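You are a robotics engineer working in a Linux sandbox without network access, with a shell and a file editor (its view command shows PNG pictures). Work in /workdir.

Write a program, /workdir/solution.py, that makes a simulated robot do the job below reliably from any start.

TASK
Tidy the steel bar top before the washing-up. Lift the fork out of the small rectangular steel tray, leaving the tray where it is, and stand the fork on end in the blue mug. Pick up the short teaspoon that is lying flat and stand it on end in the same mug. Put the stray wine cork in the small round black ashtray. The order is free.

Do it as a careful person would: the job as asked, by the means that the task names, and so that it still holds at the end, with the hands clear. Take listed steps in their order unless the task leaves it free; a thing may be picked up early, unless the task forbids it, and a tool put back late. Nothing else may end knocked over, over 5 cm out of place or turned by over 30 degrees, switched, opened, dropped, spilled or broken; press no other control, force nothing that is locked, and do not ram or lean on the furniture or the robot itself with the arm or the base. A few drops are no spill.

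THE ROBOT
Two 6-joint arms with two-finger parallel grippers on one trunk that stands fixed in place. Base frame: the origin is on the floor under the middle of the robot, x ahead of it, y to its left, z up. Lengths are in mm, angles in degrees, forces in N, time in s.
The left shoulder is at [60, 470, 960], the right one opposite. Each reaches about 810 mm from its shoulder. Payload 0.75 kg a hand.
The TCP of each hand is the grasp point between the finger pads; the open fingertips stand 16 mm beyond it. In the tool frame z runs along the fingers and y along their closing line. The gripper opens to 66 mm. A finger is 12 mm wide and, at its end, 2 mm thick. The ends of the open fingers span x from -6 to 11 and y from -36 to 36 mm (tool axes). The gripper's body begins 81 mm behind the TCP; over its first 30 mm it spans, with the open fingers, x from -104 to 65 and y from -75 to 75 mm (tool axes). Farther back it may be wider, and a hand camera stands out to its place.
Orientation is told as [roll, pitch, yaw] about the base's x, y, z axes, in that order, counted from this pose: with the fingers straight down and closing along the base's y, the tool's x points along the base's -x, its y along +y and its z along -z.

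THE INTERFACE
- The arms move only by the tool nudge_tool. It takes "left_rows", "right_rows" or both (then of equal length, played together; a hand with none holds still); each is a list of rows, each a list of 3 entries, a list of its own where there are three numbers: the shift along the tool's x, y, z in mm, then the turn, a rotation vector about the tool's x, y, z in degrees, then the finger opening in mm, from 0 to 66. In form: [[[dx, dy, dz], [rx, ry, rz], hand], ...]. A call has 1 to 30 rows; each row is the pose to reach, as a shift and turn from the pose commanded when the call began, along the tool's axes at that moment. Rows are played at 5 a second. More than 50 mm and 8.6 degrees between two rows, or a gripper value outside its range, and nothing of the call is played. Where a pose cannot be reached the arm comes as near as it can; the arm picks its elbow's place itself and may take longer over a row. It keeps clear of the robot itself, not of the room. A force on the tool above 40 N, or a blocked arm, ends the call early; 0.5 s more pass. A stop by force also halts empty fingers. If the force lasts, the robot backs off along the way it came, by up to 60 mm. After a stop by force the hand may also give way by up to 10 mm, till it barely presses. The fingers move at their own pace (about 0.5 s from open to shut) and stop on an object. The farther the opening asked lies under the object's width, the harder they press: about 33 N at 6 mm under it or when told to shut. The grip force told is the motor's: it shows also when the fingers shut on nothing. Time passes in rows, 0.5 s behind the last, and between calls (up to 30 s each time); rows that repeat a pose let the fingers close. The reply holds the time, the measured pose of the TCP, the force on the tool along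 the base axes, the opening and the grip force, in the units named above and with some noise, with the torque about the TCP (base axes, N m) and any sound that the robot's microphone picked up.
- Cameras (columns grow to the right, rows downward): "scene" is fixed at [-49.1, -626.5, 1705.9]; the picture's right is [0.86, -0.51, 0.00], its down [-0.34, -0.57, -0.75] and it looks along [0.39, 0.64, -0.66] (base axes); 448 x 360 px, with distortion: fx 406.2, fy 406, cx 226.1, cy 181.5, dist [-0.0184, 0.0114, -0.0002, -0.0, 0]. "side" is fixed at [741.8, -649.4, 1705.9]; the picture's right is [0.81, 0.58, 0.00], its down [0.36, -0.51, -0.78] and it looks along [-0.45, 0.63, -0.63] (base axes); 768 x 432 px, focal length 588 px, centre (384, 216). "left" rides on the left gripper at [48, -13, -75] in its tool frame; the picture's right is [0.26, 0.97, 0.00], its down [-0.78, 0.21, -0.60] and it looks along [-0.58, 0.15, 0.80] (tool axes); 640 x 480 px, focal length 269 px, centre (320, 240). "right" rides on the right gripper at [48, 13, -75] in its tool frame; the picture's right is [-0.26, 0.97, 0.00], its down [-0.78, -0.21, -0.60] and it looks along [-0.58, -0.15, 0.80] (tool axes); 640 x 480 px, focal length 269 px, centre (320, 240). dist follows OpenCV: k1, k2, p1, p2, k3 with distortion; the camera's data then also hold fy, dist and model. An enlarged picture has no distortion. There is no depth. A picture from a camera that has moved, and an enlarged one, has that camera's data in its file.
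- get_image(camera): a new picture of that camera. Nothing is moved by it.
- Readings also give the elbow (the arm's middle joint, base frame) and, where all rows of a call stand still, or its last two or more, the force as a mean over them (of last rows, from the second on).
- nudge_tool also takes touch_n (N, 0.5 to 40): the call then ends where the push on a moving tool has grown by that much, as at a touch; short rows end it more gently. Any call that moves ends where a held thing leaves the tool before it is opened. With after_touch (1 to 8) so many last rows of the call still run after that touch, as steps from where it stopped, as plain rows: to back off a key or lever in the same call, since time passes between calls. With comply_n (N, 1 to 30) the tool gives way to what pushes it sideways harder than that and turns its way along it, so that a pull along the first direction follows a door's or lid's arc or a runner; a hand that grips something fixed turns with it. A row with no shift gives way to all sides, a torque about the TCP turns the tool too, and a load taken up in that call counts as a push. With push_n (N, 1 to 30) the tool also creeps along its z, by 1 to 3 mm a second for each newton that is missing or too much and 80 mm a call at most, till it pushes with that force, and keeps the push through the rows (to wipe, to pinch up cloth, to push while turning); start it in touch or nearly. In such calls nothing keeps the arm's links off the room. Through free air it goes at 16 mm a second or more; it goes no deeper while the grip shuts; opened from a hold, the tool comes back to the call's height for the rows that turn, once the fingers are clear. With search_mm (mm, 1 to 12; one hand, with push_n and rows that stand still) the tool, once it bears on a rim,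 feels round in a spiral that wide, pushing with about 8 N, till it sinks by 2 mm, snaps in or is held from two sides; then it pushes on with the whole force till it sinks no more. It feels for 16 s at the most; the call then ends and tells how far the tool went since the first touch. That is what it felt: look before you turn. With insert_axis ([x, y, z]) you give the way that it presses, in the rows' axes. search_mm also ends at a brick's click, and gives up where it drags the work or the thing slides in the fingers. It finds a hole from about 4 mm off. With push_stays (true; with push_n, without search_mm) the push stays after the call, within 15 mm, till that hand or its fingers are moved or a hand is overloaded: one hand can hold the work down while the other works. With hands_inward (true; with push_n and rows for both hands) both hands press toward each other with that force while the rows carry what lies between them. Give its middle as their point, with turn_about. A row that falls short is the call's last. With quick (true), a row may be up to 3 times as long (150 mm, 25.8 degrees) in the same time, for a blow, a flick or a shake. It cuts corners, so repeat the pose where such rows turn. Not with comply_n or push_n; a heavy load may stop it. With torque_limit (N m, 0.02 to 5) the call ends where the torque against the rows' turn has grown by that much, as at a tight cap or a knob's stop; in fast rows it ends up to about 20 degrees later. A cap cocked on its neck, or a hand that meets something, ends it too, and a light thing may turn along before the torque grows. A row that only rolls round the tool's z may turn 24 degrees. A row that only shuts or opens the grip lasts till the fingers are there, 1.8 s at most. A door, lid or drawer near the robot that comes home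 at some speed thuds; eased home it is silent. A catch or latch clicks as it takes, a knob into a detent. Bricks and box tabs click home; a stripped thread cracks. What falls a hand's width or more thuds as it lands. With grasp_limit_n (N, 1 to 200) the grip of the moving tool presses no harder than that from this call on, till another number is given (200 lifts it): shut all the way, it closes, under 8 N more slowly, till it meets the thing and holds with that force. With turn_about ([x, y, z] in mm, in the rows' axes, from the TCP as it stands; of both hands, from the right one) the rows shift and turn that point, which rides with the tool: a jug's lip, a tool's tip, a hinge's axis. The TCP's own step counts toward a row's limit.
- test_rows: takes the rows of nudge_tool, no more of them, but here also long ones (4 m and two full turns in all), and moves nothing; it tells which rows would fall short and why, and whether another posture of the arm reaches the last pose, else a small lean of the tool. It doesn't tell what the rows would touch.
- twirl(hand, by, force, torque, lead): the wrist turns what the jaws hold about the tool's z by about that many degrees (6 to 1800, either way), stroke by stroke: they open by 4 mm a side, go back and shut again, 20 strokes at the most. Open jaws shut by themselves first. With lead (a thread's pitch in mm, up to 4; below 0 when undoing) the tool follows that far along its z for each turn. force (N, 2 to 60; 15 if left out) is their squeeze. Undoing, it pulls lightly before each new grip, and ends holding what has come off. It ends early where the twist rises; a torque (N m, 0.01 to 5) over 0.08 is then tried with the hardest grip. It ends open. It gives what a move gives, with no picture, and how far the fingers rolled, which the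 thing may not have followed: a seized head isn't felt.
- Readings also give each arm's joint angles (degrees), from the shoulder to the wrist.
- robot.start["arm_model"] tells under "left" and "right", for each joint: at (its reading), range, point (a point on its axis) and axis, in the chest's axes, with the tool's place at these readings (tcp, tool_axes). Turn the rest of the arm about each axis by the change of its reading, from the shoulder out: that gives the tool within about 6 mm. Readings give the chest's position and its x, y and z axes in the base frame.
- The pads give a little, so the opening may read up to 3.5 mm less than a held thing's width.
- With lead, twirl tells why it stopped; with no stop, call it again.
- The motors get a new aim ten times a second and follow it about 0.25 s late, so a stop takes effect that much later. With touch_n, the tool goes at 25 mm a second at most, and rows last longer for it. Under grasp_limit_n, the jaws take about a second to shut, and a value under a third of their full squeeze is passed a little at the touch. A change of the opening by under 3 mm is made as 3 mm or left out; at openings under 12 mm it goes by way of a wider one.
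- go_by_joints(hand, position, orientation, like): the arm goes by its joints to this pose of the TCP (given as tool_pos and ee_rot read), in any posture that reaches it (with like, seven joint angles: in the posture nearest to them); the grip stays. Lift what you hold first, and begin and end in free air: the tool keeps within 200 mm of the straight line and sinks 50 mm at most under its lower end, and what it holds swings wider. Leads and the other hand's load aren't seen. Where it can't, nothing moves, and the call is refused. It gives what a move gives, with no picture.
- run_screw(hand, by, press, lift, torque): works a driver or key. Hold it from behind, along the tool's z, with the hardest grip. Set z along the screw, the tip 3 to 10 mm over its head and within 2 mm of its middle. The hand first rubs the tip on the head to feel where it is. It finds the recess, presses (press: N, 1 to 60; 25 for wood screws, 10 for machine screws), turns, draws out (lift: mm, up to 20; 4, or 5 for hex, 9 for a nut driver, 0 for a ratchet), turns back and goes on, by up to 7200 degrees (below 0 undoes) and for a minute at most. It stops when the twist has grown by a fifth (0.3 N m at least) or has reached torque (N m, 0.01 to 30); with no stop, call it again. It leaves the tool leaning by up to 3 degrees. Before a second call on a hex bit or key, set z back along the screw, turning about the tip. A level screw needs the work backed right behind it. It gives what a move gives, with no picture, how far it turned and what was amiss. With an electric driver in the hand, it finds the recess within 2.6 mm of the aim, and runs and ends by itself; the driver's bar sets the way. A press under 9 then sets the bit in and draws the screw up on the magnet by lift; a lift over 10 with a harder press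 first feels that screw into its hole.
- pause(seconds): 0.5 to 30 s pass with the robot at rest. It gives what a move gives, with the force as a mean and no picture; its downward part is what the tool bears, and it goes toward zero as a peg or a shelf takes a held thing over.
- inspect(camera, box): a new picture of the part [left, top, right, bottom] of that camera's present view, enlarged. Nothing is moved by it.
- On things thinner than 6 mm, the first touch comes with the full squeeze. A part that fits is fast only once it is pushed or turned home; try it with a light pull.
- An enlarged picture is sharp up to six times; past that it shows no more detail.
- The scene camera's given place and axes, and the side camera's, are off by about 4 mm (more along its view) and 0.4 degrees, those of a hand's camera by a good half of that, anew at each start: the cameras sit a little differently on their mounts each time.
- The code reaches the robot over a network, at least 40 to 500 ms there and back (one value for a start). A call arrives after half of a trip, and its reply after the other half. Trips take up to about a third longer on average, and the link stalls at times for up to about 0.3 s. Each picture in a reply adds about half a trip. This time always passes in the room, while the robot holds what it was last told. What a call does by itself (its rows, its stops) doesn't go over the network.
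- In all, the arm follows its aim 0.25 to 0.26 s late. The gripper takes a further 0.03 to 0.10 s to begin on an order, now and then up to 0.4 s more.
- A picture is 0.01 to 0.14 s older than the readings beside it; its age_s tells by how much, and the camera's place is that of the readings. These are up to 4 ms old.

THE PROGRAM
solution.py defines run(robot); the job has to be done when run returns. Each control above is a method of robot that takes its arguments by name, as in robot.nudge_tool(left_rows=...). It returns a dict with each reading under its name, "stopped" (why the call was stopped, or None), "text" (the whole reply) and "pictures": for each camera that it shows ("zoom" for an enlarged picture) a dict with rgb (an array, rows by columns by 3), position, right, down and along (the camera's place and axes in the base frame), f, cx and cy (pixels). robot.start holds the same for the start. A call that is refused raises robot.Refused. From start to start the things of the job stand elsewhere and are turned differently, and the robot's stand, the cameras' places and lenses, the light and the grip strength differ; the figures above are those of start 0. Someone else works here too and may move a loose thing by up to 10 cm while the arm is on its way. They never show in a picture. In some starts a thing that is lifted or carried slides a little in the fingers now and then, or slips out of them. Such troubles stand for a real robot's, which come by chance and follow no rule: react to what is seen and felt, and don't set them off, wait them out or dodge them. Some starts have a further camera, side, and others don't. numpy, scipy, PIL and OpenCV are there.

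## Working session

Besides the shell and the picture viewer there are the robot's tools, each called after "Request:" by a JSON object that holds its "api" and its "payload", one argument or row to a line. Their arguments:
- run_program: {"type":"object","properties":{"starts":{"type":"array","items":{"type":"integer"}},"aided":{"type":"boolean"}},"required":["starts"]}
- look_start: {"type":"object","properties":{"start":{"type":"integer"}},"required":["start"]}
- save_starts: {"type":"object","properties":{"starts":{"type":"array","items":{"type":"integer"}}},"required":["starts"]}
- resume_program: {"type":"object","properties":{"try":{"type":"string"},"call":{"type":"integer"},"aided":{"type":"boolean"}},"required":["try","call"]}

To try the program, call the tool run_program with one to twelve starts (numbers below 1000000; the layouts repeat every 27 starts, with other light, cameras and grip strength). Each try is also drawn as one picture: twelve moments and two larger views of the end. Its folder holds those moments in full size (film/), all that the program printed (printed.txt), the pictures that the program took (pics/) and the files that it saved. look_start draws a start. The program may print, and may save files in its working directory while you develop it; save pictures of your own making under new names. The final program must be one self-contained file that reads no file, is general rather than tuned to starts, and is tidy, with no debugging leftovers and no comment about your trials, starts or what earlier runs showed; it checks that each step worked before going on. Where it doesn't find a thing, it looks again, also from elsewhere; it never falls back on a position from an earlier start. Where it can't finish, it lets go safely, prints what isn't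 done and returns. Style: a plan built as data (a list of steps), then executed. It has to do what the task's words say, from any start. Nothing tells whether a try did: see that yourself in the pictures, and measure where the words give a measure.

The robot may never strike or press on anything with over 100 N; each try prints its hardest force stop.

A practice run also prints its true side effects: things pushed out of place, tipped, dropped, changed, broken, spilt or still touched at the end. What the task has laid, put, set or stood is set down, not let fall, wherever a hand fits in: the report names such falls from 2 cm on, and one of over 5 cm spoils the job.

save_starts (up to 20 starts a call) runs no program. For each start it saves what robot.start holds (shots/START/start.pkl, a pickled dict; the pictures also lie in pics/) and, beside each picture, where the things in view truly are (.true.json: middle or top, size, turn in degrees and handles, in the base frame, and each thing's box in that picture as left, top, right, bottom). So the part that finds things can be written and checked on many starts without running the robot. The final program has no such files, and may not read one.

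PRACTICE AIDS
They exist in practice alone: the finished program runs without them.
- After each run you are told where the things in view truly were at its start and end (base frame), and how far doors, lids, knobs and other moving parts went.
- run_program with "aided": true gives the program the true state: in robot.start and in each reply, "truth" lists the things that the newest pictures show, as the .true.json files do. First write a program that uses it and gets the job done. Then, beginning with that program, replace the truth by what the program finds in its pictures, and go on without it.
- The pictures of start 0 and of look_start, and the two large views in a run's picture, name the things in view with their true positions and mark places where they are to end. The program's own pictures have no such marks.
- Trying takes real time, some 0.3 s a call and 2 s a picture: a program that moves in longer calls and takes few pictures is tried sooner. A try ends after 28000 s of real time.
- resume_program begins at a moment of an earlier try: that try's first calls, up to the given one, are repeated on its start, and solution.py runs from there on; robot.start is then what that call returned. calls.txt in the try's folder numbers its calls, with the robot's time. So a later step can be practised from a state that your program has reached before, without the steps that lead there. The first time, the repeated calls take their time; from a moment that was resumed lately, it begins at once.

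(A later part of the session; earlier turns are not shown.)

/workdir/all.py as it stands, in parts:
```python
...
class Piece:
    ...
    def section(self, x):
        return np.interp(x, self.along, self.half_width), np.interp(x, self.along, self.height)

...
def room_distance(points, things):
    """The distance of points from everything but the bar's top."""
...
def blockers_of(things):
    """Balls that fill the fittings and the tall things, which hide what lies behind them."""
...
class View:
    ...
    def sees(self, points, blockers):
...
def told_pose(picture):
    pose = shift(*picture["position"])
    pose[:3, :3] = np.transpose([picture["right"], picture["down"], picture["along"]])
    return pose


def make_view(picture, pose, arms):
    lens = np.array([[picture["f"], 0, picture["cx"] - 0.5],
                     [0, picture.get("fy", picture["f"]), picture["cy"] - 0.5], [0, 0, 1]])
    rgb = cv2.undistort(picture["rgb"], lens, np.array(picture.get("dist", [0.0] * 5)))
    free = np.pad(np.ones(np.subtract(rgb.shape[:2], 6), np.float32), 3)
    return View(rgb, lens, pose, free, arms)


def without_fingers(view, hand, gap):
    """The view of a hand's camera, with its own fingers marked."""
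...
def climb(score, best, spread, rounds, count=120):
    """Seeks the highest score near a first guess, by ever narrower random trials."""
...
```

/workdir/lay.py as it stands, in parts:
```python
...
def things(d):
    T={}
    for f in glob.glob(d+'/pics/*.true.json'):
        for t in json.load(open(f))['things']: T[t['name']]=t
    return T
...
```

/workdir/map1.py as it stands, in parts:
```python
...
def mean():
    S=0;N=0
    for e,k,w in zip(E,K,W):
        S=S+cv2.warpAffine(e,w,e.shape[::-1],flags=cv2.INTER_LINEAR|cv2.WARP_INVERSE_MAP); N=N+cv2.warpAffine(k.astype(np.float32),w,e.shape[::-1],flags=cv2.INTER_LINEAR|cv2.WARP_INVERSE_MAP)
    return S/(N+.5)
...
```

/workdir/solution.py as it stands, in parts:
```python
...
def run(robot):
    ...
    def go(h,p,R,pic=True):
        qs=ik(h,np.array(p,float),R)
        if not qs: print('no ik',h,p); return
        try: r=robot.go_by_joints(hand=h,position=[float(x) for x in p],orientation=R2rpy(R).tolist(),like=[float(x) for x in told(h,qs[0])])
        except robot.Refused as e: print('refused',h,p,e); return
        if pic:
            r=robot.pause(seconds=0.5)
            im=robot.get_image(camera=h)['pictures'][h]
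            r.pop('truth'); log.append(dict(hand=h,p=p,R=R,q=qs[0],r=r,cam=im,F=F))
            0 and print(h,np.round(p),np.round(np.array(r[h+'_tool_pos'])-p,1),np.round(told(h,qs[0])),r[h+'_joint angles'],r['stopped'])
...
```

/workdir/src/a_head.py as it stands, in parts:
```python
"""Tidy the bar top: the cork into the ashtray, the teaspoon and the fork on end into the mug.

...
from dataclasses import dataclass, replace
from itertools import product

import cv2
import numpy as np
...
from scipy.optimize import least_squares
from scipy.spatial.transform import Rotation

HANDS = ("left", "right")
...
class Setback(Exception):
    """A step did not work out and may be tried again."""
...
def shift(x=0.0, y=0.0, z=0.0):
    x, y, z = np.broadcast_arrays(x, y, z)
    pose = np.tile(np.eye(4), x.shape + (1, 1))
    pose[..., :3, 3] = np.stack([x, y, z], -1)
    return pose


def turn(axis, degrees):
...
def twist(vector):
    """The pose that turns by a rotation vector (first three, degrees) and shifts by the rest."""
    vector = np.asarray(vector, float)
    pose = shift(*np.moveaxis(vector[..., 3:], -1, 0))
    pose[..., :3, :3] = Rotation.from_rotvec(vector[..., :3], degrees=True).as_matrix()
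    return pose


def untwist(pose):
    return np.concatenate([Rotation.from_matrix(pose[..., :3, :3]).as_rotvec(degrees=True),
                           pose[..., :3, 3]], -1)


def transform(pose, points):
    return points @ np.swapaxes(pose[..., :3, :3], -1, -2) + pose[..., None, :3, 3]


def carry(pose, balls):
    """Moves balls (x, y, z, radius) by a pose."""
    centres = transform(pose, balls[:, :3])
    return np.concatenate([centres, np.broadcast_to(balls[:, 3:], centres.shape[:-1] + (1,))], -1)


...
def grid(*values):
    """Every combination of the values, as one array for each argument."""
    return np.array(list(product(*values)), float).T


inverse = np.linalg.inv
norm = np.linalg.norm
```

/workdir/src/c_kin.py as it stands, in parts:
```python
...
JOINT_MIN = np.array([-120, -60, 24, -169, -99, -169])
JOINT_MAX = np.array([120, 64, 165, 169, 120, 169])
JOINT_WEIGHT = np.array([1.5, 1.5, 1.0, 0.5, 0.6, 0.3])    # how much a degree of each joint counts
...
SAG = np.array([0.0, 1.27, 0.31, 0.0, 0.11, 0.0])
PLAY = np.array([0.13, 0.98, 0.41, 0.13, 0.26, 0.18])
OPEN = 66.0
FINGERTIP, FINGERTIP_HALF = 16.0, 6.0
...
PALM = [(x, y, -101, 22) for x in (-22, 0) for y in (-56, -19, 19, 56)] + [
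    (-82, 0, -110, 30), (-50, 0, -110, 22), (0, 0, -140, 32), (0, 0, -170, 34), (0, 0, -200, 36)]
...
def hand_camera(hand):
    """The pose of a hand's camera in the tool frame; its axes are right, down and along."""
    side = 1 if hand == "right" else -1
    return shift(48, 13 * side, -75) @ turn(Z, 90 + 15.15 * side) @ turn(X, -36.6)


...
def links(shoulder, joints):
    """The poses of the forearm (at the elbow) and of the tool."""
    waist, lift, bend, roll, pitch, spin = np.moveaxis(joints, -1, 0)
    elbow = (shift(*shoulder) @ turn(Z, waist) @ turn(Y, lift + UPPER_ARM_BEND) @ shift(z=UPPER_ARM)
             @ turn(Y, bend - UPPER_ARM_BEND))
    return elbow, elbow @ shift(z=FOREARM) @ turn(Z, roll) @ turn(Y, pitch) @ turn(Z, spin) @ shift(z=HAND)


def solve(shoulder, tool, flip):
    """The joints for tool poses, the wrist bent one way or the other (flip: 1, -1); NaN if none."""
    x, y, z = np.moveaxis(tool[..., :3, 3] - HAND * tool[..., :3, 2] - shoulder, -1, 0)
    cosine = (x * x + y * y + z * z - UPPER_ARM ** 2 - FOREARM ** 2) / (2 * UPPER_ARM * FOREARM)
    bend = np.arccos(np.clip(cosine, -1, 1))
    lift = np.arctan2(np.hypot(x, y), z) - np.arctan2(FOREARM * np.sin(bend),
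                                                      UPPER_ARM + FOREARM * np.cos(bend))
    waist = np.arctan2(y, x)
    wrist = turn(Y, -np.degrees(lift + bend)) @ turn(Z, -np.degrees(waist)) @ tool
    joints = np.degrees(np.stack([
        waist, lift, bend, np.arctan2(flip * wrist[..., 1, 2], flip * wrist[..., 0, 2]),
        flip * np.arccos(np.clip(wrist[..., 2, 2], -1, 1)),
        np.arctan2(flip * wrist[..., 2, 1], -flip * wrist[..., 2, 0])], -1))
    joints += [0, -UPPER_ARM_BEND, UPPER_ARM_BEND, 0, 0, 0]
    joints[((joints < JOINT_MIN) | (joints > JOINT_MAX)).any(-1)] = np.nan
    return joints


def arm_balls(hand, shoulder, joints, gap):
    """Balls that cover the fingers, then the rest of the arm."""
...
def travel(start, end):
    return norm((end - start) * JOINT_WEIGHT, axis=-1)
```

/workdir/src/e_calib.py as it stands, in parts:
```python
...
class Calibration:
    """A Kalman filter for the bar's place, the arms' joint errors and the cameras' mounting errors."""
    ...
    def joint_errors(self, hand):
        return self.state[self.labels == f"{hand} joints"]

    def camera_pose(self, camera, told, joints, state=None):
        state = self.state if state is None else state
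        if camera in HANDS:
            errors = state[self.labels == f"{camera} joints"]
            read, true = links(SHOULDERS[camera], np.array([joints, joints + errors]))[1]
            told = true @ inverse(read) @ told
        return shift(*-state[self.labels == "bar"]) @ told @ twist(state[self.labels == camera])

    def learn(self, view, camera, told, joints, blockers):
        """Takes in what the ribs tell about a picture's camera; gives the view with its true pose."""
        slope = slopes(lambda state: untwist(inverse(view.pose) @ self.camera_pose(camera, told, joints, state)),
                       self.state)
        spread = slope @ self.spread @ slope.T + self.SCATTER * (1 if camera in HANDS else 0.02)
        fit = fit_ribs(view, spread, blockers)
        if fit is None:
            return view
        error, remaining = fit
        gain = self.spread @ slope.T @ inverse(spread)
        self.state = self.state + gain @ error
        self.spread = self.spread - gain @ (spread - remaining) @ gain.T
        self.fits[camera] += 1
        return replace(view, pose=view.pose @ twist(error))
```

View /workdir/v/a.png

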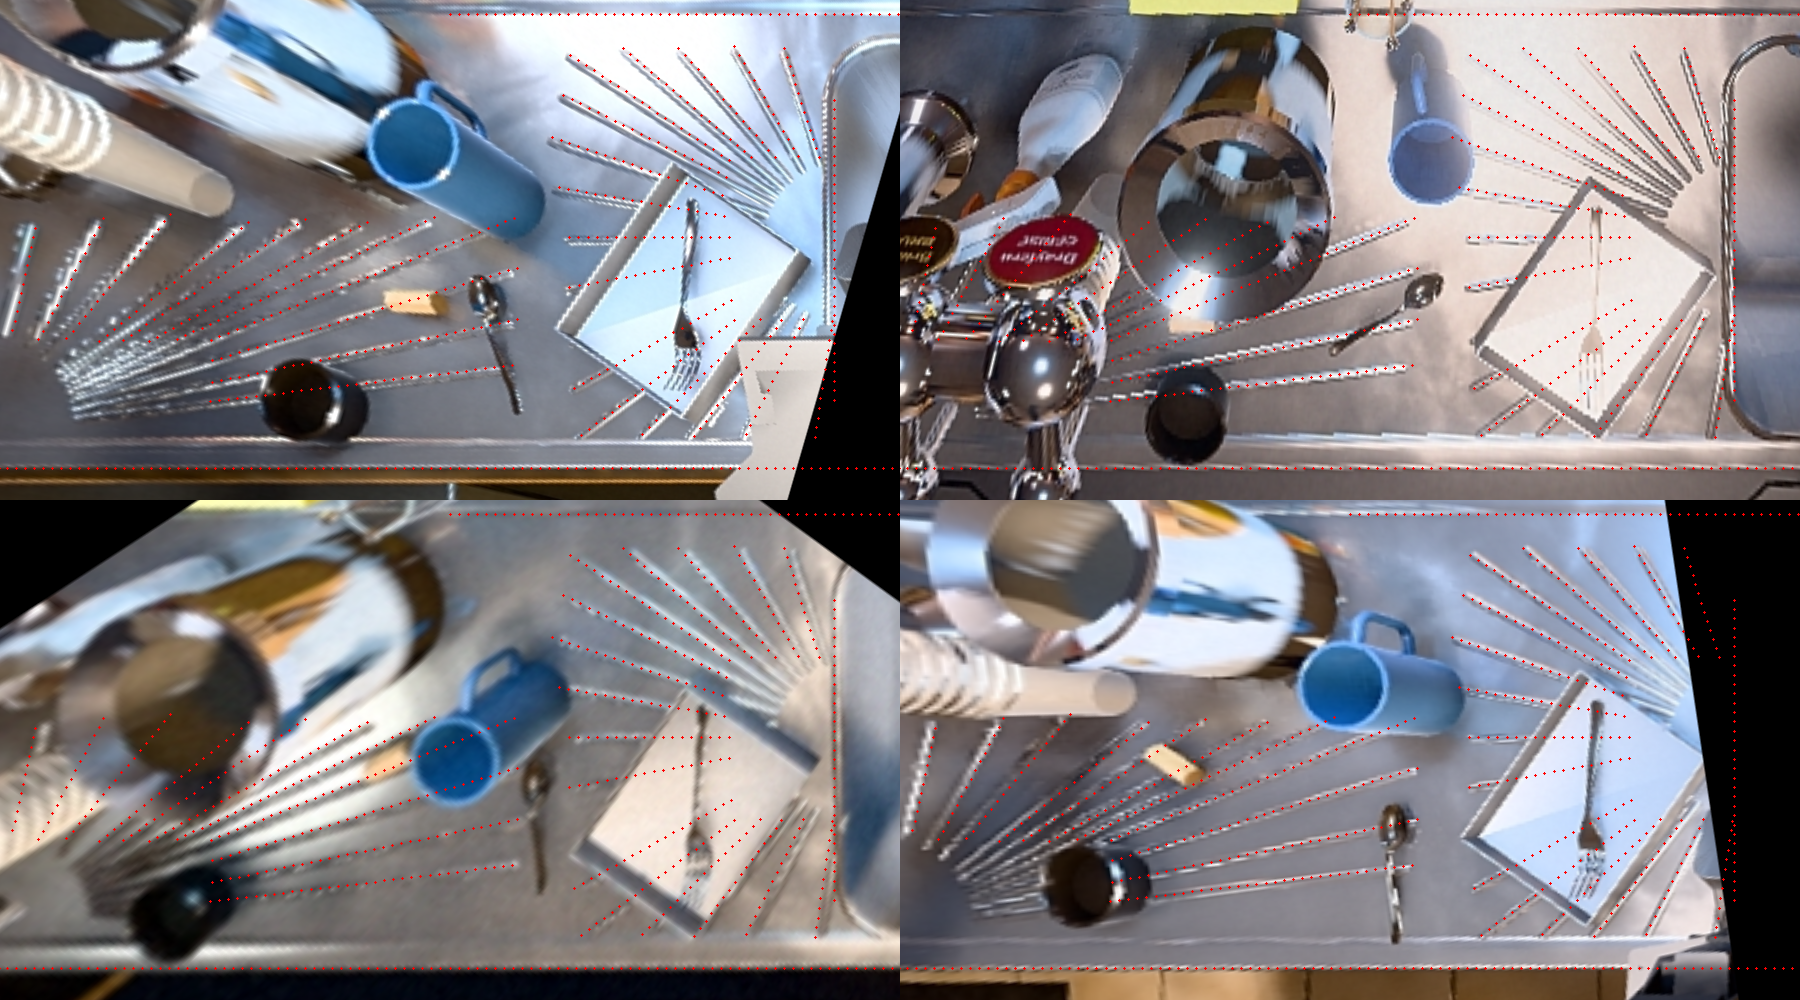

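```bash
cd /workdir && cat > src/f_plan.py <<'EOF'


# ---------------------------------------------------------------------------- planning

DOWN = turn(Y, 180)        # the tool with its fingers straight down
TIGHT, ROOMY = 4.0, 20.0   # clearance that is needed, and that is wanted
HOVER = 55.0


@dataclass
class Space:
    """What one arm has to keep clear of, with the finger opening and the load that it has."""
    hand: str
    shoulder: np.ndarray
    things: dict
    other_arm: np.ndarray
    gap: float = OPEN
    load: np.ndarray = None
    margin: float = 0.0

    def clearance(self, joints, on_top=False):
        """The least distance from anything; on_top lets fingers and load touch what they rest on."""
        fingers, body = arm_balls(self.hand, self.shoulder, joints, self.gap)
        parts = [body, fingers]
        if self.load is not None:
            parts.append(carry(links(self.shoulder, joints)[1], self.load))
        balls = np.concatenate(parts, -2).astype(np.float32)
        gaps = room_distance(balls[..., :3], self.things) - balls[..., 3]
        raised = body if on_top else balls
        outer = np.concatenate([body, balls[..., body.shape[-2]::6, :]], -2)
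        apart = (cdist(outer[..., :3].reshape(-1, 3), self.other_arm[:, :3]) - self.other_arm[:, 3]).min(1)
        return np.minimum.reduce([gaps.min(-1), (raised[..., 2] - raised[..., 3]).min(-1) - TOP,
                                  (apart.reshape(outer.shape[:-1]) - outer[..., 3]).min(-1) - ROOMY]) - self.margin

    def strokes(self, tools, on_top=True):
        """Which series of tool poses the arm can follow, in either wrist posture: index, joints, cost."""
        joints = np.concatenate([solve(self.shoulder, tools, flip) for flip in (1, -1)])
        step = np.nan_to_num(abs(np.diff(joints, axis=1)), nan=999).max((1, 2), initial=0)
        usable = np.flatnonzero((step < 25) & ~np.isnan(joints).any((1, 2)))
        joints = joints[usable]
        clearance = self.clearance(joints, on_top).min(1)
        cost = (np.maximum(ROOMY - clearance, 0) ** 2 / 8
                + np.maximum(40 - joints[..., 2].min(1), 0) ** 2 / 12
                + np.maximum(18 - abs(joints[..., 4]).min(1), 0) ** 2 / 8)
        clear = clearance > TIGHT
        return usable[clear] % len(tools), joints[clear], cost[clear]

    def route(self, start, goal):
        """A curve of joints that keeps clear of everything, and any load low over the bar's top."""
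        def curves(bends, count):
            t = np.linspace(0, 1, count)[:, None]
            bent = 6.75 * t * (1 - t) * np.hstack([1 - t, t]) @ bends.reshape(-1, 2, 6)
            return np.clip(start + t * (goal - start) + bent,
                           np.minimum(JOINT_MIN, start), np.maximum(JOINT_MAX, start))

        def score(bends):
            joints = curves(bends, 18)
            lack = np.maximum(1.5 * ROOMY - self.clearance(joints[:, 1:-1]), 0)
            cost = travel(joints[:, 1:], joints[:, :-1]).sum(1) / 5 + (lack ** 3).mean(1) / 100
            if self.load is not None:
                middle = transform(links(self.shoulder, joints)[1], self.load[:, :3]).mean(-2)
                astray = np.maximum(np.min(STEEL, 1) + 40 - middle[..., :2], 0).sum(-1)
                cost += (astray / 2 + (middle[..., 2] - TOP) / 5).mean(1)
            return -cost

        straight = curves(np.zeros(12), 80)[0]
        clearance = self.clearance(straight)
        ends = min(clearance[0], clearance[-1])
        if (self.load is None or travel(start, goal) < 15) and clearance.min() > min(ROOMY, ends - 1):
            return straight
        for reach in (8, 16, 30):
            spread = np.diag(np.tile(reach / np.sqrt(JOINT_WEIGHT), 2) ** 2)
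            joints = curves(climb(score, np.zeros(12), spread, 12, 60)[1], 80)[0]
            if self.clearance(joints).min() > min(2 * TIGHT, ends - 2):
                return joints
        raise Setback(f"the {self.hand} arm has no free way")


def stroke(tool, way, count=3):
    """The poses from one end of a straight way up to the tool pose at its other end."""
    steps = np.linspace(1, 0, count)[:, None] * way[..., None, :]
    return shift(*np.moveaxis(steps, -1, 0)) @ tool[..., None, :, :]


def viewpoints(hand, target, distances):
    """Tool poses that show a point in the free part of the hand's picture, and their cost."""
    around, slant, spin, distance = grid(range(0, 360, 30), (8, 22, 36, 48), range(0, 360, 30), distances)
    gaze = hand_camera(hand) @ turn(X, 26)
    sight = turn(Z, around) @ turn(Y, slant) @ turn(Z, spin) @ DOWN @ shift(z=-distance)
    return shift(*target) @ sight @ inverse(gaze), (slant / 14) ** 2 + (distance - distances[0]) / 12


def grasps(name):
    """Ways to pinch a lying piece: tool poses in its frame, fingertips on the top, and their cost."""
    piece = SHAPES[name]
    if name == "cork":
        x, tilt, lean, spin = grid([0], range(-45, 46, 15), range(-20, 21, 10), (0, 180))
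        cost = (tilt / 12) ** 2 + (lean / 3) ** 2
    else:
        x, tilt, lean, spin = grid(GRIP_PLACES[name], range(-32, 33, 8), (-8, 0, 8), (0, 180))
        cost = (tilt / 12) ** 2 + (lean / 2) ** 2 + abs(x - GRIP_PLACES[name][0]) / 2
    half_width, height = piece.section(x)
    tool = shift(x, 0, height) @ turn(X, lean) @ turn(Y, -tilt) @ turn(Z, spin) @ DOWN
    lowest = (FINGERTIP_HALF * abs(tool[:, 2, 0]) + (half_width + 4) * abs(tool[:, 2, 1]))
    depth = (height - lowest) / -tool[:, 2, 2]
    return tool @ shift(z=depth - FINGERTIP), cost


GRIP_PLACES = {"teaspoon": (-42, -34, -50), "fork": (-35, -20, -50)}


def standing_poses(name, mug):
    """Poses of a utensil standing head down on the mug's floor, and their cost."""
    piece = SHAPES[name]
    spin, lean = grid(range(0, 360, 10), (-10, 0, 8, 16, 22))
    foot = shift(-piece.along[-1], 0, -piece.height[-1])
    middle = np.interp(piece.along[-1] - 90, piece.along, piece.height) - piece.height[-1]
    back = 45 * np.tan(np.radians(lean)) - middle / 2
    pose = (shift(*mug[:2, 3], TOP + SHAPES["mug"].floor) @ turn(Z, spin) @ shift(-back, 0, 0)
            @ turn(Y, lean) @ turn(Z, 180) @ turn(Y, 90) @ foot)
    return pose, ((lean - 10) / 5) ** 2


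def lying_poses(name, ashtray):
    """Poses of the cork lying in the ashtray, and their cost."""
    spin, roll = grid(range(0, 360, 15), range(-20, 21, 10))
    height = SHAPES[name].height[0]
    pose = (shift(*ashtray[:2, 3], TOP + SHAPES["ashtray"].floor + height) @ turn(Z, spin)
            @ turn(X, roll) @ shift(z=-height))
    return pose, (roll / 5) ** 2
EOF
cat > src/g_arm.py <<'EOF'


# ---------------------------------------------------------------------------- moving

REST = np.array([0.0, -25.0, 90.0, 0.0, 105.0, 0.0])
ROW_SHIFT, ROW_TURN, ROWS_PER_CALL = 36.0, 6.6, 28


class Arm:
    """Moves one arm along paths of true joints, with allowance for its errors, sag and play."""

    def __init__(self, robot, hand, calibration):
        self.robot, self.hand, self.calibration = robot, hand, calibration
        self.slack = np.zeros(6)    # where each joint stands within its play, from -1 to 1
        self.opening = OPEN
        self.load = None            # the name of what the fingers hold, and its pose in the tool frame
        self.note(robot.start)

    def note(self, reply):
        mirror = -1 if self.hand == "left" else 1
        self.readings = np.delete(reply[f"{self.hand}_joint angles"], 2) * [mirror, 1, 1, mirror, 1, mirror]
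        self.gap = reply[f"{self.hand}_finger_gap"]

    @property
    def shoulder(self):
        return self.calibration.shoulder(self.hand)

    @property
    def joints(self):
        return self.readings + self.calibration.joint_errors(self.hand)

    @property
    def tool(self):
        return links(self.shoulder, self.joints)[1]

    def balls(self):
        fingers, body = arm_balls(self.hand, self.shoulder, self.joints, self.gap)
        upper_arm = np.linspace([*self.shoulder, 50], [*body[len(PALM) + 2, :3], 45], 6)
        return np.vstack([fingers.reshape(-1, 4, 4).mean(1) + [0, 0, 0, 17], body, upper_arm])

    def aim(self, joints):
        """The tool pose to command so that the joints come to rest as given."""
        return links(self.shoulder, joints - self.calibration.joint_errors(self.hand) - SAG + PLAY * self.slack)[1]

    def play(self, steps):
        start, before, rows = inverse(self.aim(self.joints)), self.joints, []
        for joints in steps:
            self.slack = np.clip(self.slack + np.clip(4 * (joints - before) / PLAY, -0.6, 0.6), -1, 1)
            row = untwist(start @ self.aim(joints)).tolist()
            rows.append([row[3:], row[:3], float(self.opening)])
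            before = joints
        try:
            reply = self.robot.nudge_tool(**{f"{self.hand}_rows": rows})
        except self.robot.Refused as refusal:
            raise Setback(f"the {self.hand} arm refused a move: {refusal}") from refusal
        self.note(reply)
        if reply["stopped"]:
            self.slack = np.zeros(6)
            raise Setback(f"the {self.hand} arm stopped: {reply['stopped']}")

    def follow(self, path, pace=1.0):
        """Goes along a dense path, easing in and out."""
        steps = untwist(inverse(links(self.shoulder, path[:-1])[1]) @ links(self.shoulder, path[1:])[1])
        rows = np.maximum.reduce([norm(steps[:, 3:], axis=1) / ROW_SHIFT, norm(steps[:, :3], axis=1) / ROW_TURN,
                                  abs(np.diff(path, axis=0)).max(1) / 10]) / pace
        rows = np.r_[0, rows.cumsum()]
        speeds = np.ones(int(rows[-1]) + 4)
        speeds[[0, -1]], speeds[[1, -2]] = 0.25, 0.65
        marks = speeds.cumsum() / speeds.sum() * rows[-1]
        steps = np.transpose([np.interp(marks, rows, joint) for joint in path.T])
        for part in np.array_split(steps, 1 + len(steps) // ROWS_PER_CALL):
            self.play([*part, part[-1]])

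    def glide(self, tool, pace=0.5):
        """Goes straight to a tool pose nearby."""
        start = self.tool
        poses = start @ twist(np.linspace(0, 1, 12)[:, None] * untwist(inverse(start) @ tool))
        path = solve(self.shoulder, poses, np.sign(self.joints[4]), spare=5)
        if np.isnan(path).any() or abs(np.diff(path, axis=0)).max() > 15:
            raise Setback(f"the {self.hand} arm cannot go straight there")
        self.follow(path, pace)

    def settle(self, tool):
        for _ in range(2):
            if norm((self.tool - tool)[:3, 3]) > 1.5:
                self.glide(tool)

    def touch_down(self, tool, depth):
        """Lowers the tool in steps from just above a pose, until it stops following or is that far below."""
        for height in np.arange(0, -depth - 1, -3):
            self.glide(shift(z=height) @ tool)
            if self.tool[2, 3] - tool[2, 3] - height > 1.8:
                return

    def grip(self, opening):
        self.opening = opening
        self.play([self.joints] * 4)
EOF
cat > src/h_find.py <<'EOF'


def detect(name, views, area, things):
    return None
EOF
cat > src/i_job.py <<'EOF'


# ---------------------------------------------------------------------------- the job

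@dataclass(frozen=True)
class Errand:
    piece: str
    vessel: str
    goals: Callable      # gives the poses that the piece may be left in
    rise: float          # from how high above them it is lowered
    width: tuple         # the least and the most that the opening reads when it is held
    opening: float       # of the fingers, to take it
    parting: float       # and to let it go


SURVEY = (("right", ((-130, 130), (-90, 90))), ("right", ((-100, 260), (70, 250))),
          ("left", ((-140, 60), (340, 580))), ("left", ((-140, 80), (130, 370))))


def lattice(area, z=TOP):
    (x0, x1), (y0, y1) = area
    return grid(np.linspace(x0, x1, 5), np.linspace(y0, y1, 5), [z]).T


class Tidier:
    def __init__(self, robot):
        self.robot = robot
        self.calibration = Calibration()
        self.arms = {hand: Arm(robot, hand, self.calibration) for hand in HANDS}
        self.things = {}
        self.latest = dict(robot.start["pictures"])      # each camera's last picture
        self.arm = None

    def others(self, *names):
        return {name: pose for name, pose in self.things.items() if name not in names}

    def space(self, arm, *ignored, **changes):
        other = next(other for other in self.arms.values() if other is not arm)
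        load = arm.load and carry(arm.load[1], SHAPES[arm.load[0]].balls())
        margin = 0 if self.calibration.fits[arm.hand] else 25
        space = Space(arm.hand, arm.shoulder, self.others(*ignored), other.balls(), arm.gap, load, margin)
        return replace(space, **changes)

    def go(self, arm, joints):
        if travel(arm.joints, joints) > 2:
            arm.follow(self.space(arm).route(arm.joints, joints), 0.8 if arm.load else 1)

    def rest(self, *hands):
        for hand in hands:
            self.go(self.arms[hand], REST)

    # ------------------------------------------------------------------------ looking

    def view(self, camera, picture):
        arm = self.arms.get(camera)
        pose = self.calibration.camera_pose(camera, told_pose(picture), arm and arm.readings)
        view = make_view(picture, pose, np.vstack([other.balls() for other in self.arms.values() if other is not arm]))
        return without_fingers(view, camera, arm.gap) if arm else view

    def learn(self, camera, picture):
        arm = self.arms.get(camera)
        located = self.calibration.fits["bar"]
        return self.calibration.learn(self.view(camera, picture), camera, told_pose(picture), arm and arm.readings,
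                                      blockers_of(self.things) if located else np.zeros((0, 4)))

    def snap(self, hand):
        return self.learn(hand, self.robot.get_image(camera=hand)["pictures"][hand])

    def zoom(self, camera, points):
        """An enlarged picture from a fixed camera that takes in the points."""
        whole = self.view(camera, self.latest[camera])
        size, pixels = np.array(whole.free.shape[::-1]), whole.pixels(points)
        half = np.clip((np.ptp(pixels, axis=0) / size).max() / 2, 0.1, 0.5) * size
        middle = np.clip((pixels.min(0) + pixels.max(0)) / 2, half, size - half)
        box = np.round([*middle - half, *middle + half]).astype(int).tolist()
        return self.robot.inspect(camera=camera, box=box)["pictures"]["zoom"]

    def look_from_afar(self, arm, points, distances, near=None, tried=(), *ignored):
        """Brings a hand's camera to a new place from which it sees the points, and takes a picture."""
        tools, cost = viewpoints(arm.hand, points.mean(0), distances)
        space = self.space(arm)
        which, joints, strain = replace(space, margin=space.margin + ROOMY).strokes(tools[:, None], on_top=False)
        if not len(which):
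            raise Setback(f"the {arm.hand} hand finds no place to look from")
        cameras = tools[which] @ hand_camera(arm.hand)
        seen = replace(self.view(arm.hand, self.latest[arm.hand]), pose=cameras).sees(points, blockers_of(self.others(*ignored)))
        cost = (cost[which] + strain + 100 * (1 - seen.mean(1))
                + travel(arm.joints if near is None else near, joints[:, 0]) / 6)
        for view in tried:
            cost += np.maximum(130 - norm(cameras[:, :3, 3] - view.pose[:3, 3], axis=1), 0) / 2
        self.go(arm, joints[cost.argmin(), 0])
        return self.snap(arm.hand)

    def survey(self):
        views = []
        for camera in ("side", "scene"):
            if camera in self.latest:
                self.learn(camera, self.latest[camera])
                for area in (((-150, 280), (-130, 280)), ((-150, 250), (180, 600))):
                    views.append(self.learn(camera, self.zoom(camera, lattice(area))))
        self.spot(["bin", "cups", "mug"], views)
        for hand, area in SURVEY:
            views.append(self.look_from_afar(self.arms[hand], lattice(area), (310, 380)))
            if area is SURVEY[1][1]:
                self.rest(hand)
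        self.spot(SHAPES, views)

    def spot(self, names, views):
        for name in names:
            pose = detect(name, views, STEEL, self.others(name))
            if pose is not None:
                self.things[name] = pose

    def marks(self, name):
        shape = SHAPES[name]
        if isinstance(shape, Vessel):
            return transform(self.things[name] @ turn(Z, np.arange(0, 360, 30)), np.array([[shape.radius, 0, shape.height]]))[:, 0]
        return transform(self.things[name], shape.balls()[:, :3])

    # ------------------------------------------------------------------------ handling

    def placings(self, errand, arm, grip):
        """The ways to lower a piece, held by this grip, into its vessel: tool poses, joints and cost."""
        goals, cost = errand.goals(errand.piece, self.things[errand.vessel])
        tools = shift(z=4) @ goals @ grip
        poses = np.concatenate([stroke(tools, np.array([0, 0, errand.rise])), tools[:, None] @ shift(z=-35)], 1)
        space = self.space(arm, errand.piece, gap=errand.parting, load=None, other_arm=np.array([[0, 0, 0, 0.0]]))
        which, joints, strain = space.strokes(poses)
        return poses[which], joints, cost[which] + strain

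    def choose(self, errand, arms):
        """The arm, the grip and the joints above it that suit both the taking and the placing best."""
        grips, awkward = grasps(errand.piece)
        tools = self.things[errand.piece] @ grips
        best = (np.inf,)
        for arm in arms:
            space = self.space(arm, errand.piece, gap=errand.opening, other_arm=np.array([[0, 0, 0, 0.0]]))
            which, joints, cost = space.strokes(stroke(tools, -HOVER * tools[:, :3, 2]))
            cost += awkward[which]
            for k in np.argsort(cost):
                if cost[k] < best[0]:
                    _, ends, end_cost = self.placings(errand, arm, grips[which[k]])
                    total = cost[k] + (end_cost + travel(joints[k, 0], ends[:, 0]) / 10).min(initial=np.inf)
                    if total < best[0]:
                        best = total, arm, grips[which[k]], joints[k, 0]
        if best[0] == np.inf:
            raise Setback(f"no grip on the {errand.piece} gets it into the {errand.vessel}")
        return best[1:]

    def holds(self, errand):
        if not errand.width[0] < self.arm.gap < errand.width[1]:
            raise Setback(f"the fingers do not hold the {errand.piece}")

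    def pick(self, errand):
        name = errand.piece
        arm, grip, above = self.choose(errand, self.arms.values())
        self.arm = arm
        self.rest(*set(HANDS) - {arm.hand})
        self.spot([name], [self.look_from_afar(arm, self.marks(name), (200, 260), above)])
        arm, grip, above = self.choose(errand, [arm])
        self.go(arm, above)
        self.spot([name], [self.snap(arm.hand)])
        tool = self.things[name] @ grip
        arm.opening = errand.opening
        arm.glide(tool @ shift(z=-25))
        arm.glide(shift(z=5) @ tool)
        arm.settle(shift(z=5) @ tool)
        arm.touch_down(tool, 9)
        arm.grip(0)
        self.holds(errand)
        touched = arm.tool
        del self.things[name]
        arm.load = name, inverse(grip)
        arm.glide(touched @ shift(z=-HOVER))
        self.holds(errand)
        self.snap(arm.hand)

    def place(self, errand):
        arm = self.arm
        grip = inverse(arm.load[1])
        poses, joints, cost = self.placings(errand, arm, grip)
        k = (cost + travel(arm.joints, joints[:, 0]) / 10).argmin()
        self.go(arm, joints[k, 0])
        self.holds(errand)
        views = [self.snap(arm.hand)]
        points = np.vstack([self.marks(errand.vessel) + [0, 0, z] for z in (-100, 170)])
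        views += [self.view(camera, self.zoom(camera, points)) for camera in ("side", "scene") if camera in self.latest]
        self.spot([errand.vessel], views)
        poses, joints, cost = self.placings(errand, arm, grip)
        k = (cost + travel(arm.joints, joints[:, 0]) / 3).argmin()
        self.go(arm, joints[k, 0])
        arm.settle(poses[k, 0])
        arm.glide(shift(z=6) @ poses[k, 2], 0.4)
        arm.touch_down(poses[k, 2], 9)
        arm.grip(errand.parting)
        arm.load = None
        arm.glide(arm.tool @ shift(z=-35))
        arm.opening = OPEN
        arm.glide(shift(z=30) @ arm.tool)

    def confirm(self, errand):
        self.look_from_afar(self.arm, self.marks(errand.vessel), (200, 260), None, (), errand.vessel)


ERRANDS = (Errand("cork", "ashtray", lying_poses, 45, (15, 26), 42, 31),
           Errand("teaspoon", "mug", standing_poses, 105, (2, 14), 30, 22),
           Errand("fork", "mug", standing_poses, 110, (2, 14), 30, 22))


def run(robot):
    tidier = Tidier(robot)
    tidier.survey()
    for errand in ERRANDS:
        try:
            tidier.pick(errand)
            tidier.place(errand)
            tidier.confirm(errand)
        except Setback as setback:
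            print(errand.piece, setback)
            arm = tidier.arm
            try:
                arm.grip(30); arm.load = None; arm.glide(arm.tool @ shift(z=-50)); arm.grip(OPEN)
            except Setback as setback:
                print(setback)
    tidier.rest(*HANDS)
EOF
python - <<'EOF'
s=open('/workdir/src/a_head.py').read()
s=s.replace("from itertools import product\n","from itertools import product\nfrom typing import Callable\n").replace("from scipy.spatial.transform","from scipy.spatial.distance import cdist\nfrom scipy.spatial.transform")
open('/workdir/src/a_head.py','w').write(s)
s=open('/workdir/src/c_kin.py').read()
s=s.replace("def solve(shoulder, tool, flip):","def solve(shoulder, tool, flip, spare=0):").replace("(joints < JOINT_MIN) | (joints > JOINT_MAX)","(joints < JOINT_MIN - spare) | (joints > JOINT_MAX + spare)")
open('/workdir/src/c_kin.py','w').write(s)
s=open('/workdir/src/e_calib.py').read()
s=s.replace("        self.fits[camera] += 1\n","        self.fits[camera] += 1\n        self.fits[\"bar\"] += 1\n")
open('/workdir/src/e_calib.py','w').write(s)
EOF
cat > dev.py <<'EOF'


# ======== development shim
import pickle as _pk, time as _time, traceback as _tb
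_NM={'table bin':'bin','sleeve of plastic cups':'cups','mug':'mug','ashtray':'ashtray','sausage tray':'tray','wine cork':'cork','teaspoon':'teaspoon','fork':'fork'}
_L=dict(calls=[],views=[],events=[],detects=[]); _T={}; _S={}
def _truth(r):
    for t in r.get('truth') or []:
        if t['name'] in _NM: _T[_NM[t['name']]]=t
    return {_NM[t['name']]:t for t in r.get('truth') or [] if t['name'] in _NM}
class _Rob:
    def __init__(s,r): s.r=r; s.start=r.start; s.Refused=r.Refused; _truth(r.start)
    def __getattr__(s,n):
        def call(**k):
            r=getattr(s.r,n)(**k); td=_S.get('tidier')
            _L['calls'].append(dict(name=n,args=k,reply={a:b for a,b in r.items() if a not in('pictures','truth')},truth=_truth(r),phase=_S.get('phase'),steps=_S.pop('steps',None),
                state=td and td.calibration.state.copy(),load=td and {h:a.load for h,a in td.arms.items()}))
            return r
        return call
def _wrap(cls,name,pre=None,post=None):
    f=getattr(cls,name)
    def g(self,*a,**k):
        if pre: pre(self,*a,**k)
        r=f(self,*a,**k)
        if post: post(self,r,*a,**k)
        return r
    setattr(cls,name,g)
def _keep(self,v,camera,picture):
    arm=self.arms.get(camera)
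    for e in _L['views']:
        if e['id'] is picture:
            e.update(pose=v.pose,fits=dict(self.calibration.fits)); _S.setdefault('vid',{})[id(v.rgb)]=e['n']; _S.setdefault('hold',[]).append(v.rgb); return
    if any(picture is p for p in self.robot.start['pictures'].values()) and _L['calls']: return
    e=dict(id=picture,n=len(_L['views']),camera=camera,jpg=cv2.imencode('.jpg',v.rgb,[1,96])[1],lens=v.lens,pose=v.pose,prior=v.pose,arms=v.arms,told=told_pose(picture),joints=arm and arm.readings,gap=arm and arm.gap,
        load=arm and arm.load,truth=dict(_T),phase=_S.get('phase'),call=len(_L['calls']),things=dict(self.things),fits=dict(self.calibration.fits))
    _L['views'].append(e); _S.setdefault('vid',{})[id(v.rgb)]=e['n']; _S.setdefault('hold',[]).append(v.rgb)
_wrap(Tidier,'view',post=_keep); _wrap(Tidier,'learn',post=_keep)
_wrap(Tidier,'__init__',post=lambda s,r,*a:_S.update(tidier=s))
_wrap(Arm,'play',pre=lambda s,steps,**k:_S.update(steps=(s.hand,np.array(steps),s.joints,s.slack)))
for _n in ('survey','pick','place','confirm'):
    _wrap(Tidier,_n,pre=lambda s,*a,_n=_n:_S.update(phase=_n+(' '+a[0].piece if a else '')))
_detect=detect
def detect(name,views,area,things,*a,**k):
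    if CHEAT and name in _T:
        t=_T[name]; c=np.array(t['centre'])-_S['F']; p=shift(c[0],c[1],t['foot_top_z'][0])@turn(Z,t['yaw'])
        p=p@shift(-18) if name=='mug' else p
    else: p=_detect(name,views,area,things,*a,**k)
    _L['detects'].append(dict(name=name,views=[_S['vid'].get(id(v.rgb)) for v in views],area=area,things=things,result=p,truth=_T.get(name),phase=_S.get('phase'),call=len(_L['calls']),args=(a,k)))
    return p
_run=run
def run(robot):
    r=_Rob(robot); t0=_time.process_time()
    if 'fork' in _T or 'tray' in _T: _S['F']=_L['F']=np.array(_T.get('fork',_T.get('tray'))['centre'])*[1,1,0]
    if CHEAT:
        Calibration.WITHIN_REACH=_S['F'][:2]+[6,-6]; Calibration.DOUBTS['bar']=(8,8)
    _L['start']={a:b for a,b in robot.start.items() if a not in('pictures',)}
    try: _run(r)
    except Exception: _tb.print_exc(limit=-4)
    finally:
        for e in _L['views']: del e['id']
        _pk.dump(_L,open('log.pkl','wb')); print('cpu',round(_time.process_time()-t0),'calls',len(_L['calls']))
EOF
cat > build.sh <<'EOF'
#!/bin/bash
# build.sh final | cheat | log
cd /workdir; cat src/*.py > solution.py
if [ "$1" != final ]; then [ "$1" = cheat ] && echo "CHEAT=True" >> solution.py || echo "CHEAT=False" >> solution.py; cat dev.py >> solution.py; fi
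python -m py_compile solution.py
EOF
chmod +x build.sh; ./build.sh cheat
```

```text
(no output)
```

Request:
{"api": "run_program", "payload": {
  "starts": [0],
  "aided": true
}}

```text
start 0: the program ran to its end; ended at 174 s after 76 calls; force stops 0; side effects: none; picture: runs/006_start0/film.png
truly, at the start (base frame, mm): fork middle [420.0, -180.0, 935.0], turned 178.0 degrees; mug middle [621.0, -10.0, 968.0], turned 84.0 degrees; teaspoon middle [367.0, 0.0, 927.0], turned 172.0 degrees; wine cork middle [310.0, 82.0, 931.0], turned 46.0 degrees; ashtray middle [342.0, 320.0, 934.0], turned 47.0 degrees; cherry beer tap middle [470.0, 275.0, 1275.0], turned to -0.0 degrees (shut 0.0, open 50.0); dark beer tap middle [470.0, 385.0, 1275.0], turned to 0.0 degrees (shut 0.0, open 50.0); sink spout middle [602.0, -552.0, 1035.0], turned to -26.0 degrees (shut -42.0, open 42.0); sleeve of plastic cups middle [525.0, 300.0, 1020.0], turned 0.0 degrees; sausage tray middle [420.0, -180.0, 932.0], turned 145.0 degrees; table bin middle [615.0, 155.0, 1005.0], turned 0.0 degrees; hot tap middle [679.0, -531.0, 967.0], turned to 0.0 degrees (shut 0.0, open 180.0)
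truly, at the end (base frame, mm): fork middle [644.0, -20.0, 1007.0], turned -164.0 degrees; mug middle [621.0, -10.0, 968.0], turned 84.0 degrees; teaspoon middle [366.0, -18.0, 927.0], turned -172.0 degrees; wine cork middle [340.0, 322.0, 939.0], turned 75.0 degrees; ashtray middle [342.0, 320.0, 934.0], turned 48.0 degrees; dark beer tap middle [470.0, 385.0, 1275.0], turned to 0.0 degrees (shut 0.0, open 50.0); white beer tap middle [470.0, 585.0, 1275.0], turned to -0.0 degrees (shut 0.0, open 50.0); cherry beer tap middle [470.0, 275.0, 1275.0], turned to -0.0 degrees (shut 0.0, open 50.0); sleeve of plastic cups middle [525.0, 300.0, 1020.0], turned 0.0 degrees; amber beer tap middle [470.0, 740.0, 1275.0], turned to 0.0 degrees (shut 0.0, open 50.0); sink spout middle [602.0, -552.0, 1035.0], turned to -26.0 degrees (shut -42.0, open 42.0); sausage tray middle [420.0, -181.0, 932.0], turned 145.0 degrees; spray bottle middle [635.0, 335.0, 1039.0], turned -70.0 degrees
truly, parts that move: cherry beer tap turns from 0 (shut) to 50 (open) degrees: -0 at the start, -0 to -0 on the way, -0 at the end; dark beer tap turns from 0 (shut) to 50 (open) degrees: 0 at the start, 0 to 0 on the way, 0 at the end; sink spout turns from -42 (shut) to 42 (open) degrees: -26 at the start, -26 to -26 on the way, -26 at the end; hot tap turns from 0 (shut) to 180 (open) degrees: 0 at the start, 0 to 0 on the way, 0 at the end; spray bottle trigger turns from 0 (shut) to 20 (open) degrees: -0 at the start, -0 to -0 on the way, -0 at the end; white beer tap turns from 0 (shut) to 50 (open) degrees: -0 at the start, -0 to -0 on the way, -0 at the end; amber beer tap turns from 0 (shut) to 50 (open) degrees: 0 at the start, 0 to 0 on the way, 0 at the end
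teaspoon the fingers do not hold the teaspoon
cpu 22 calls 76
```

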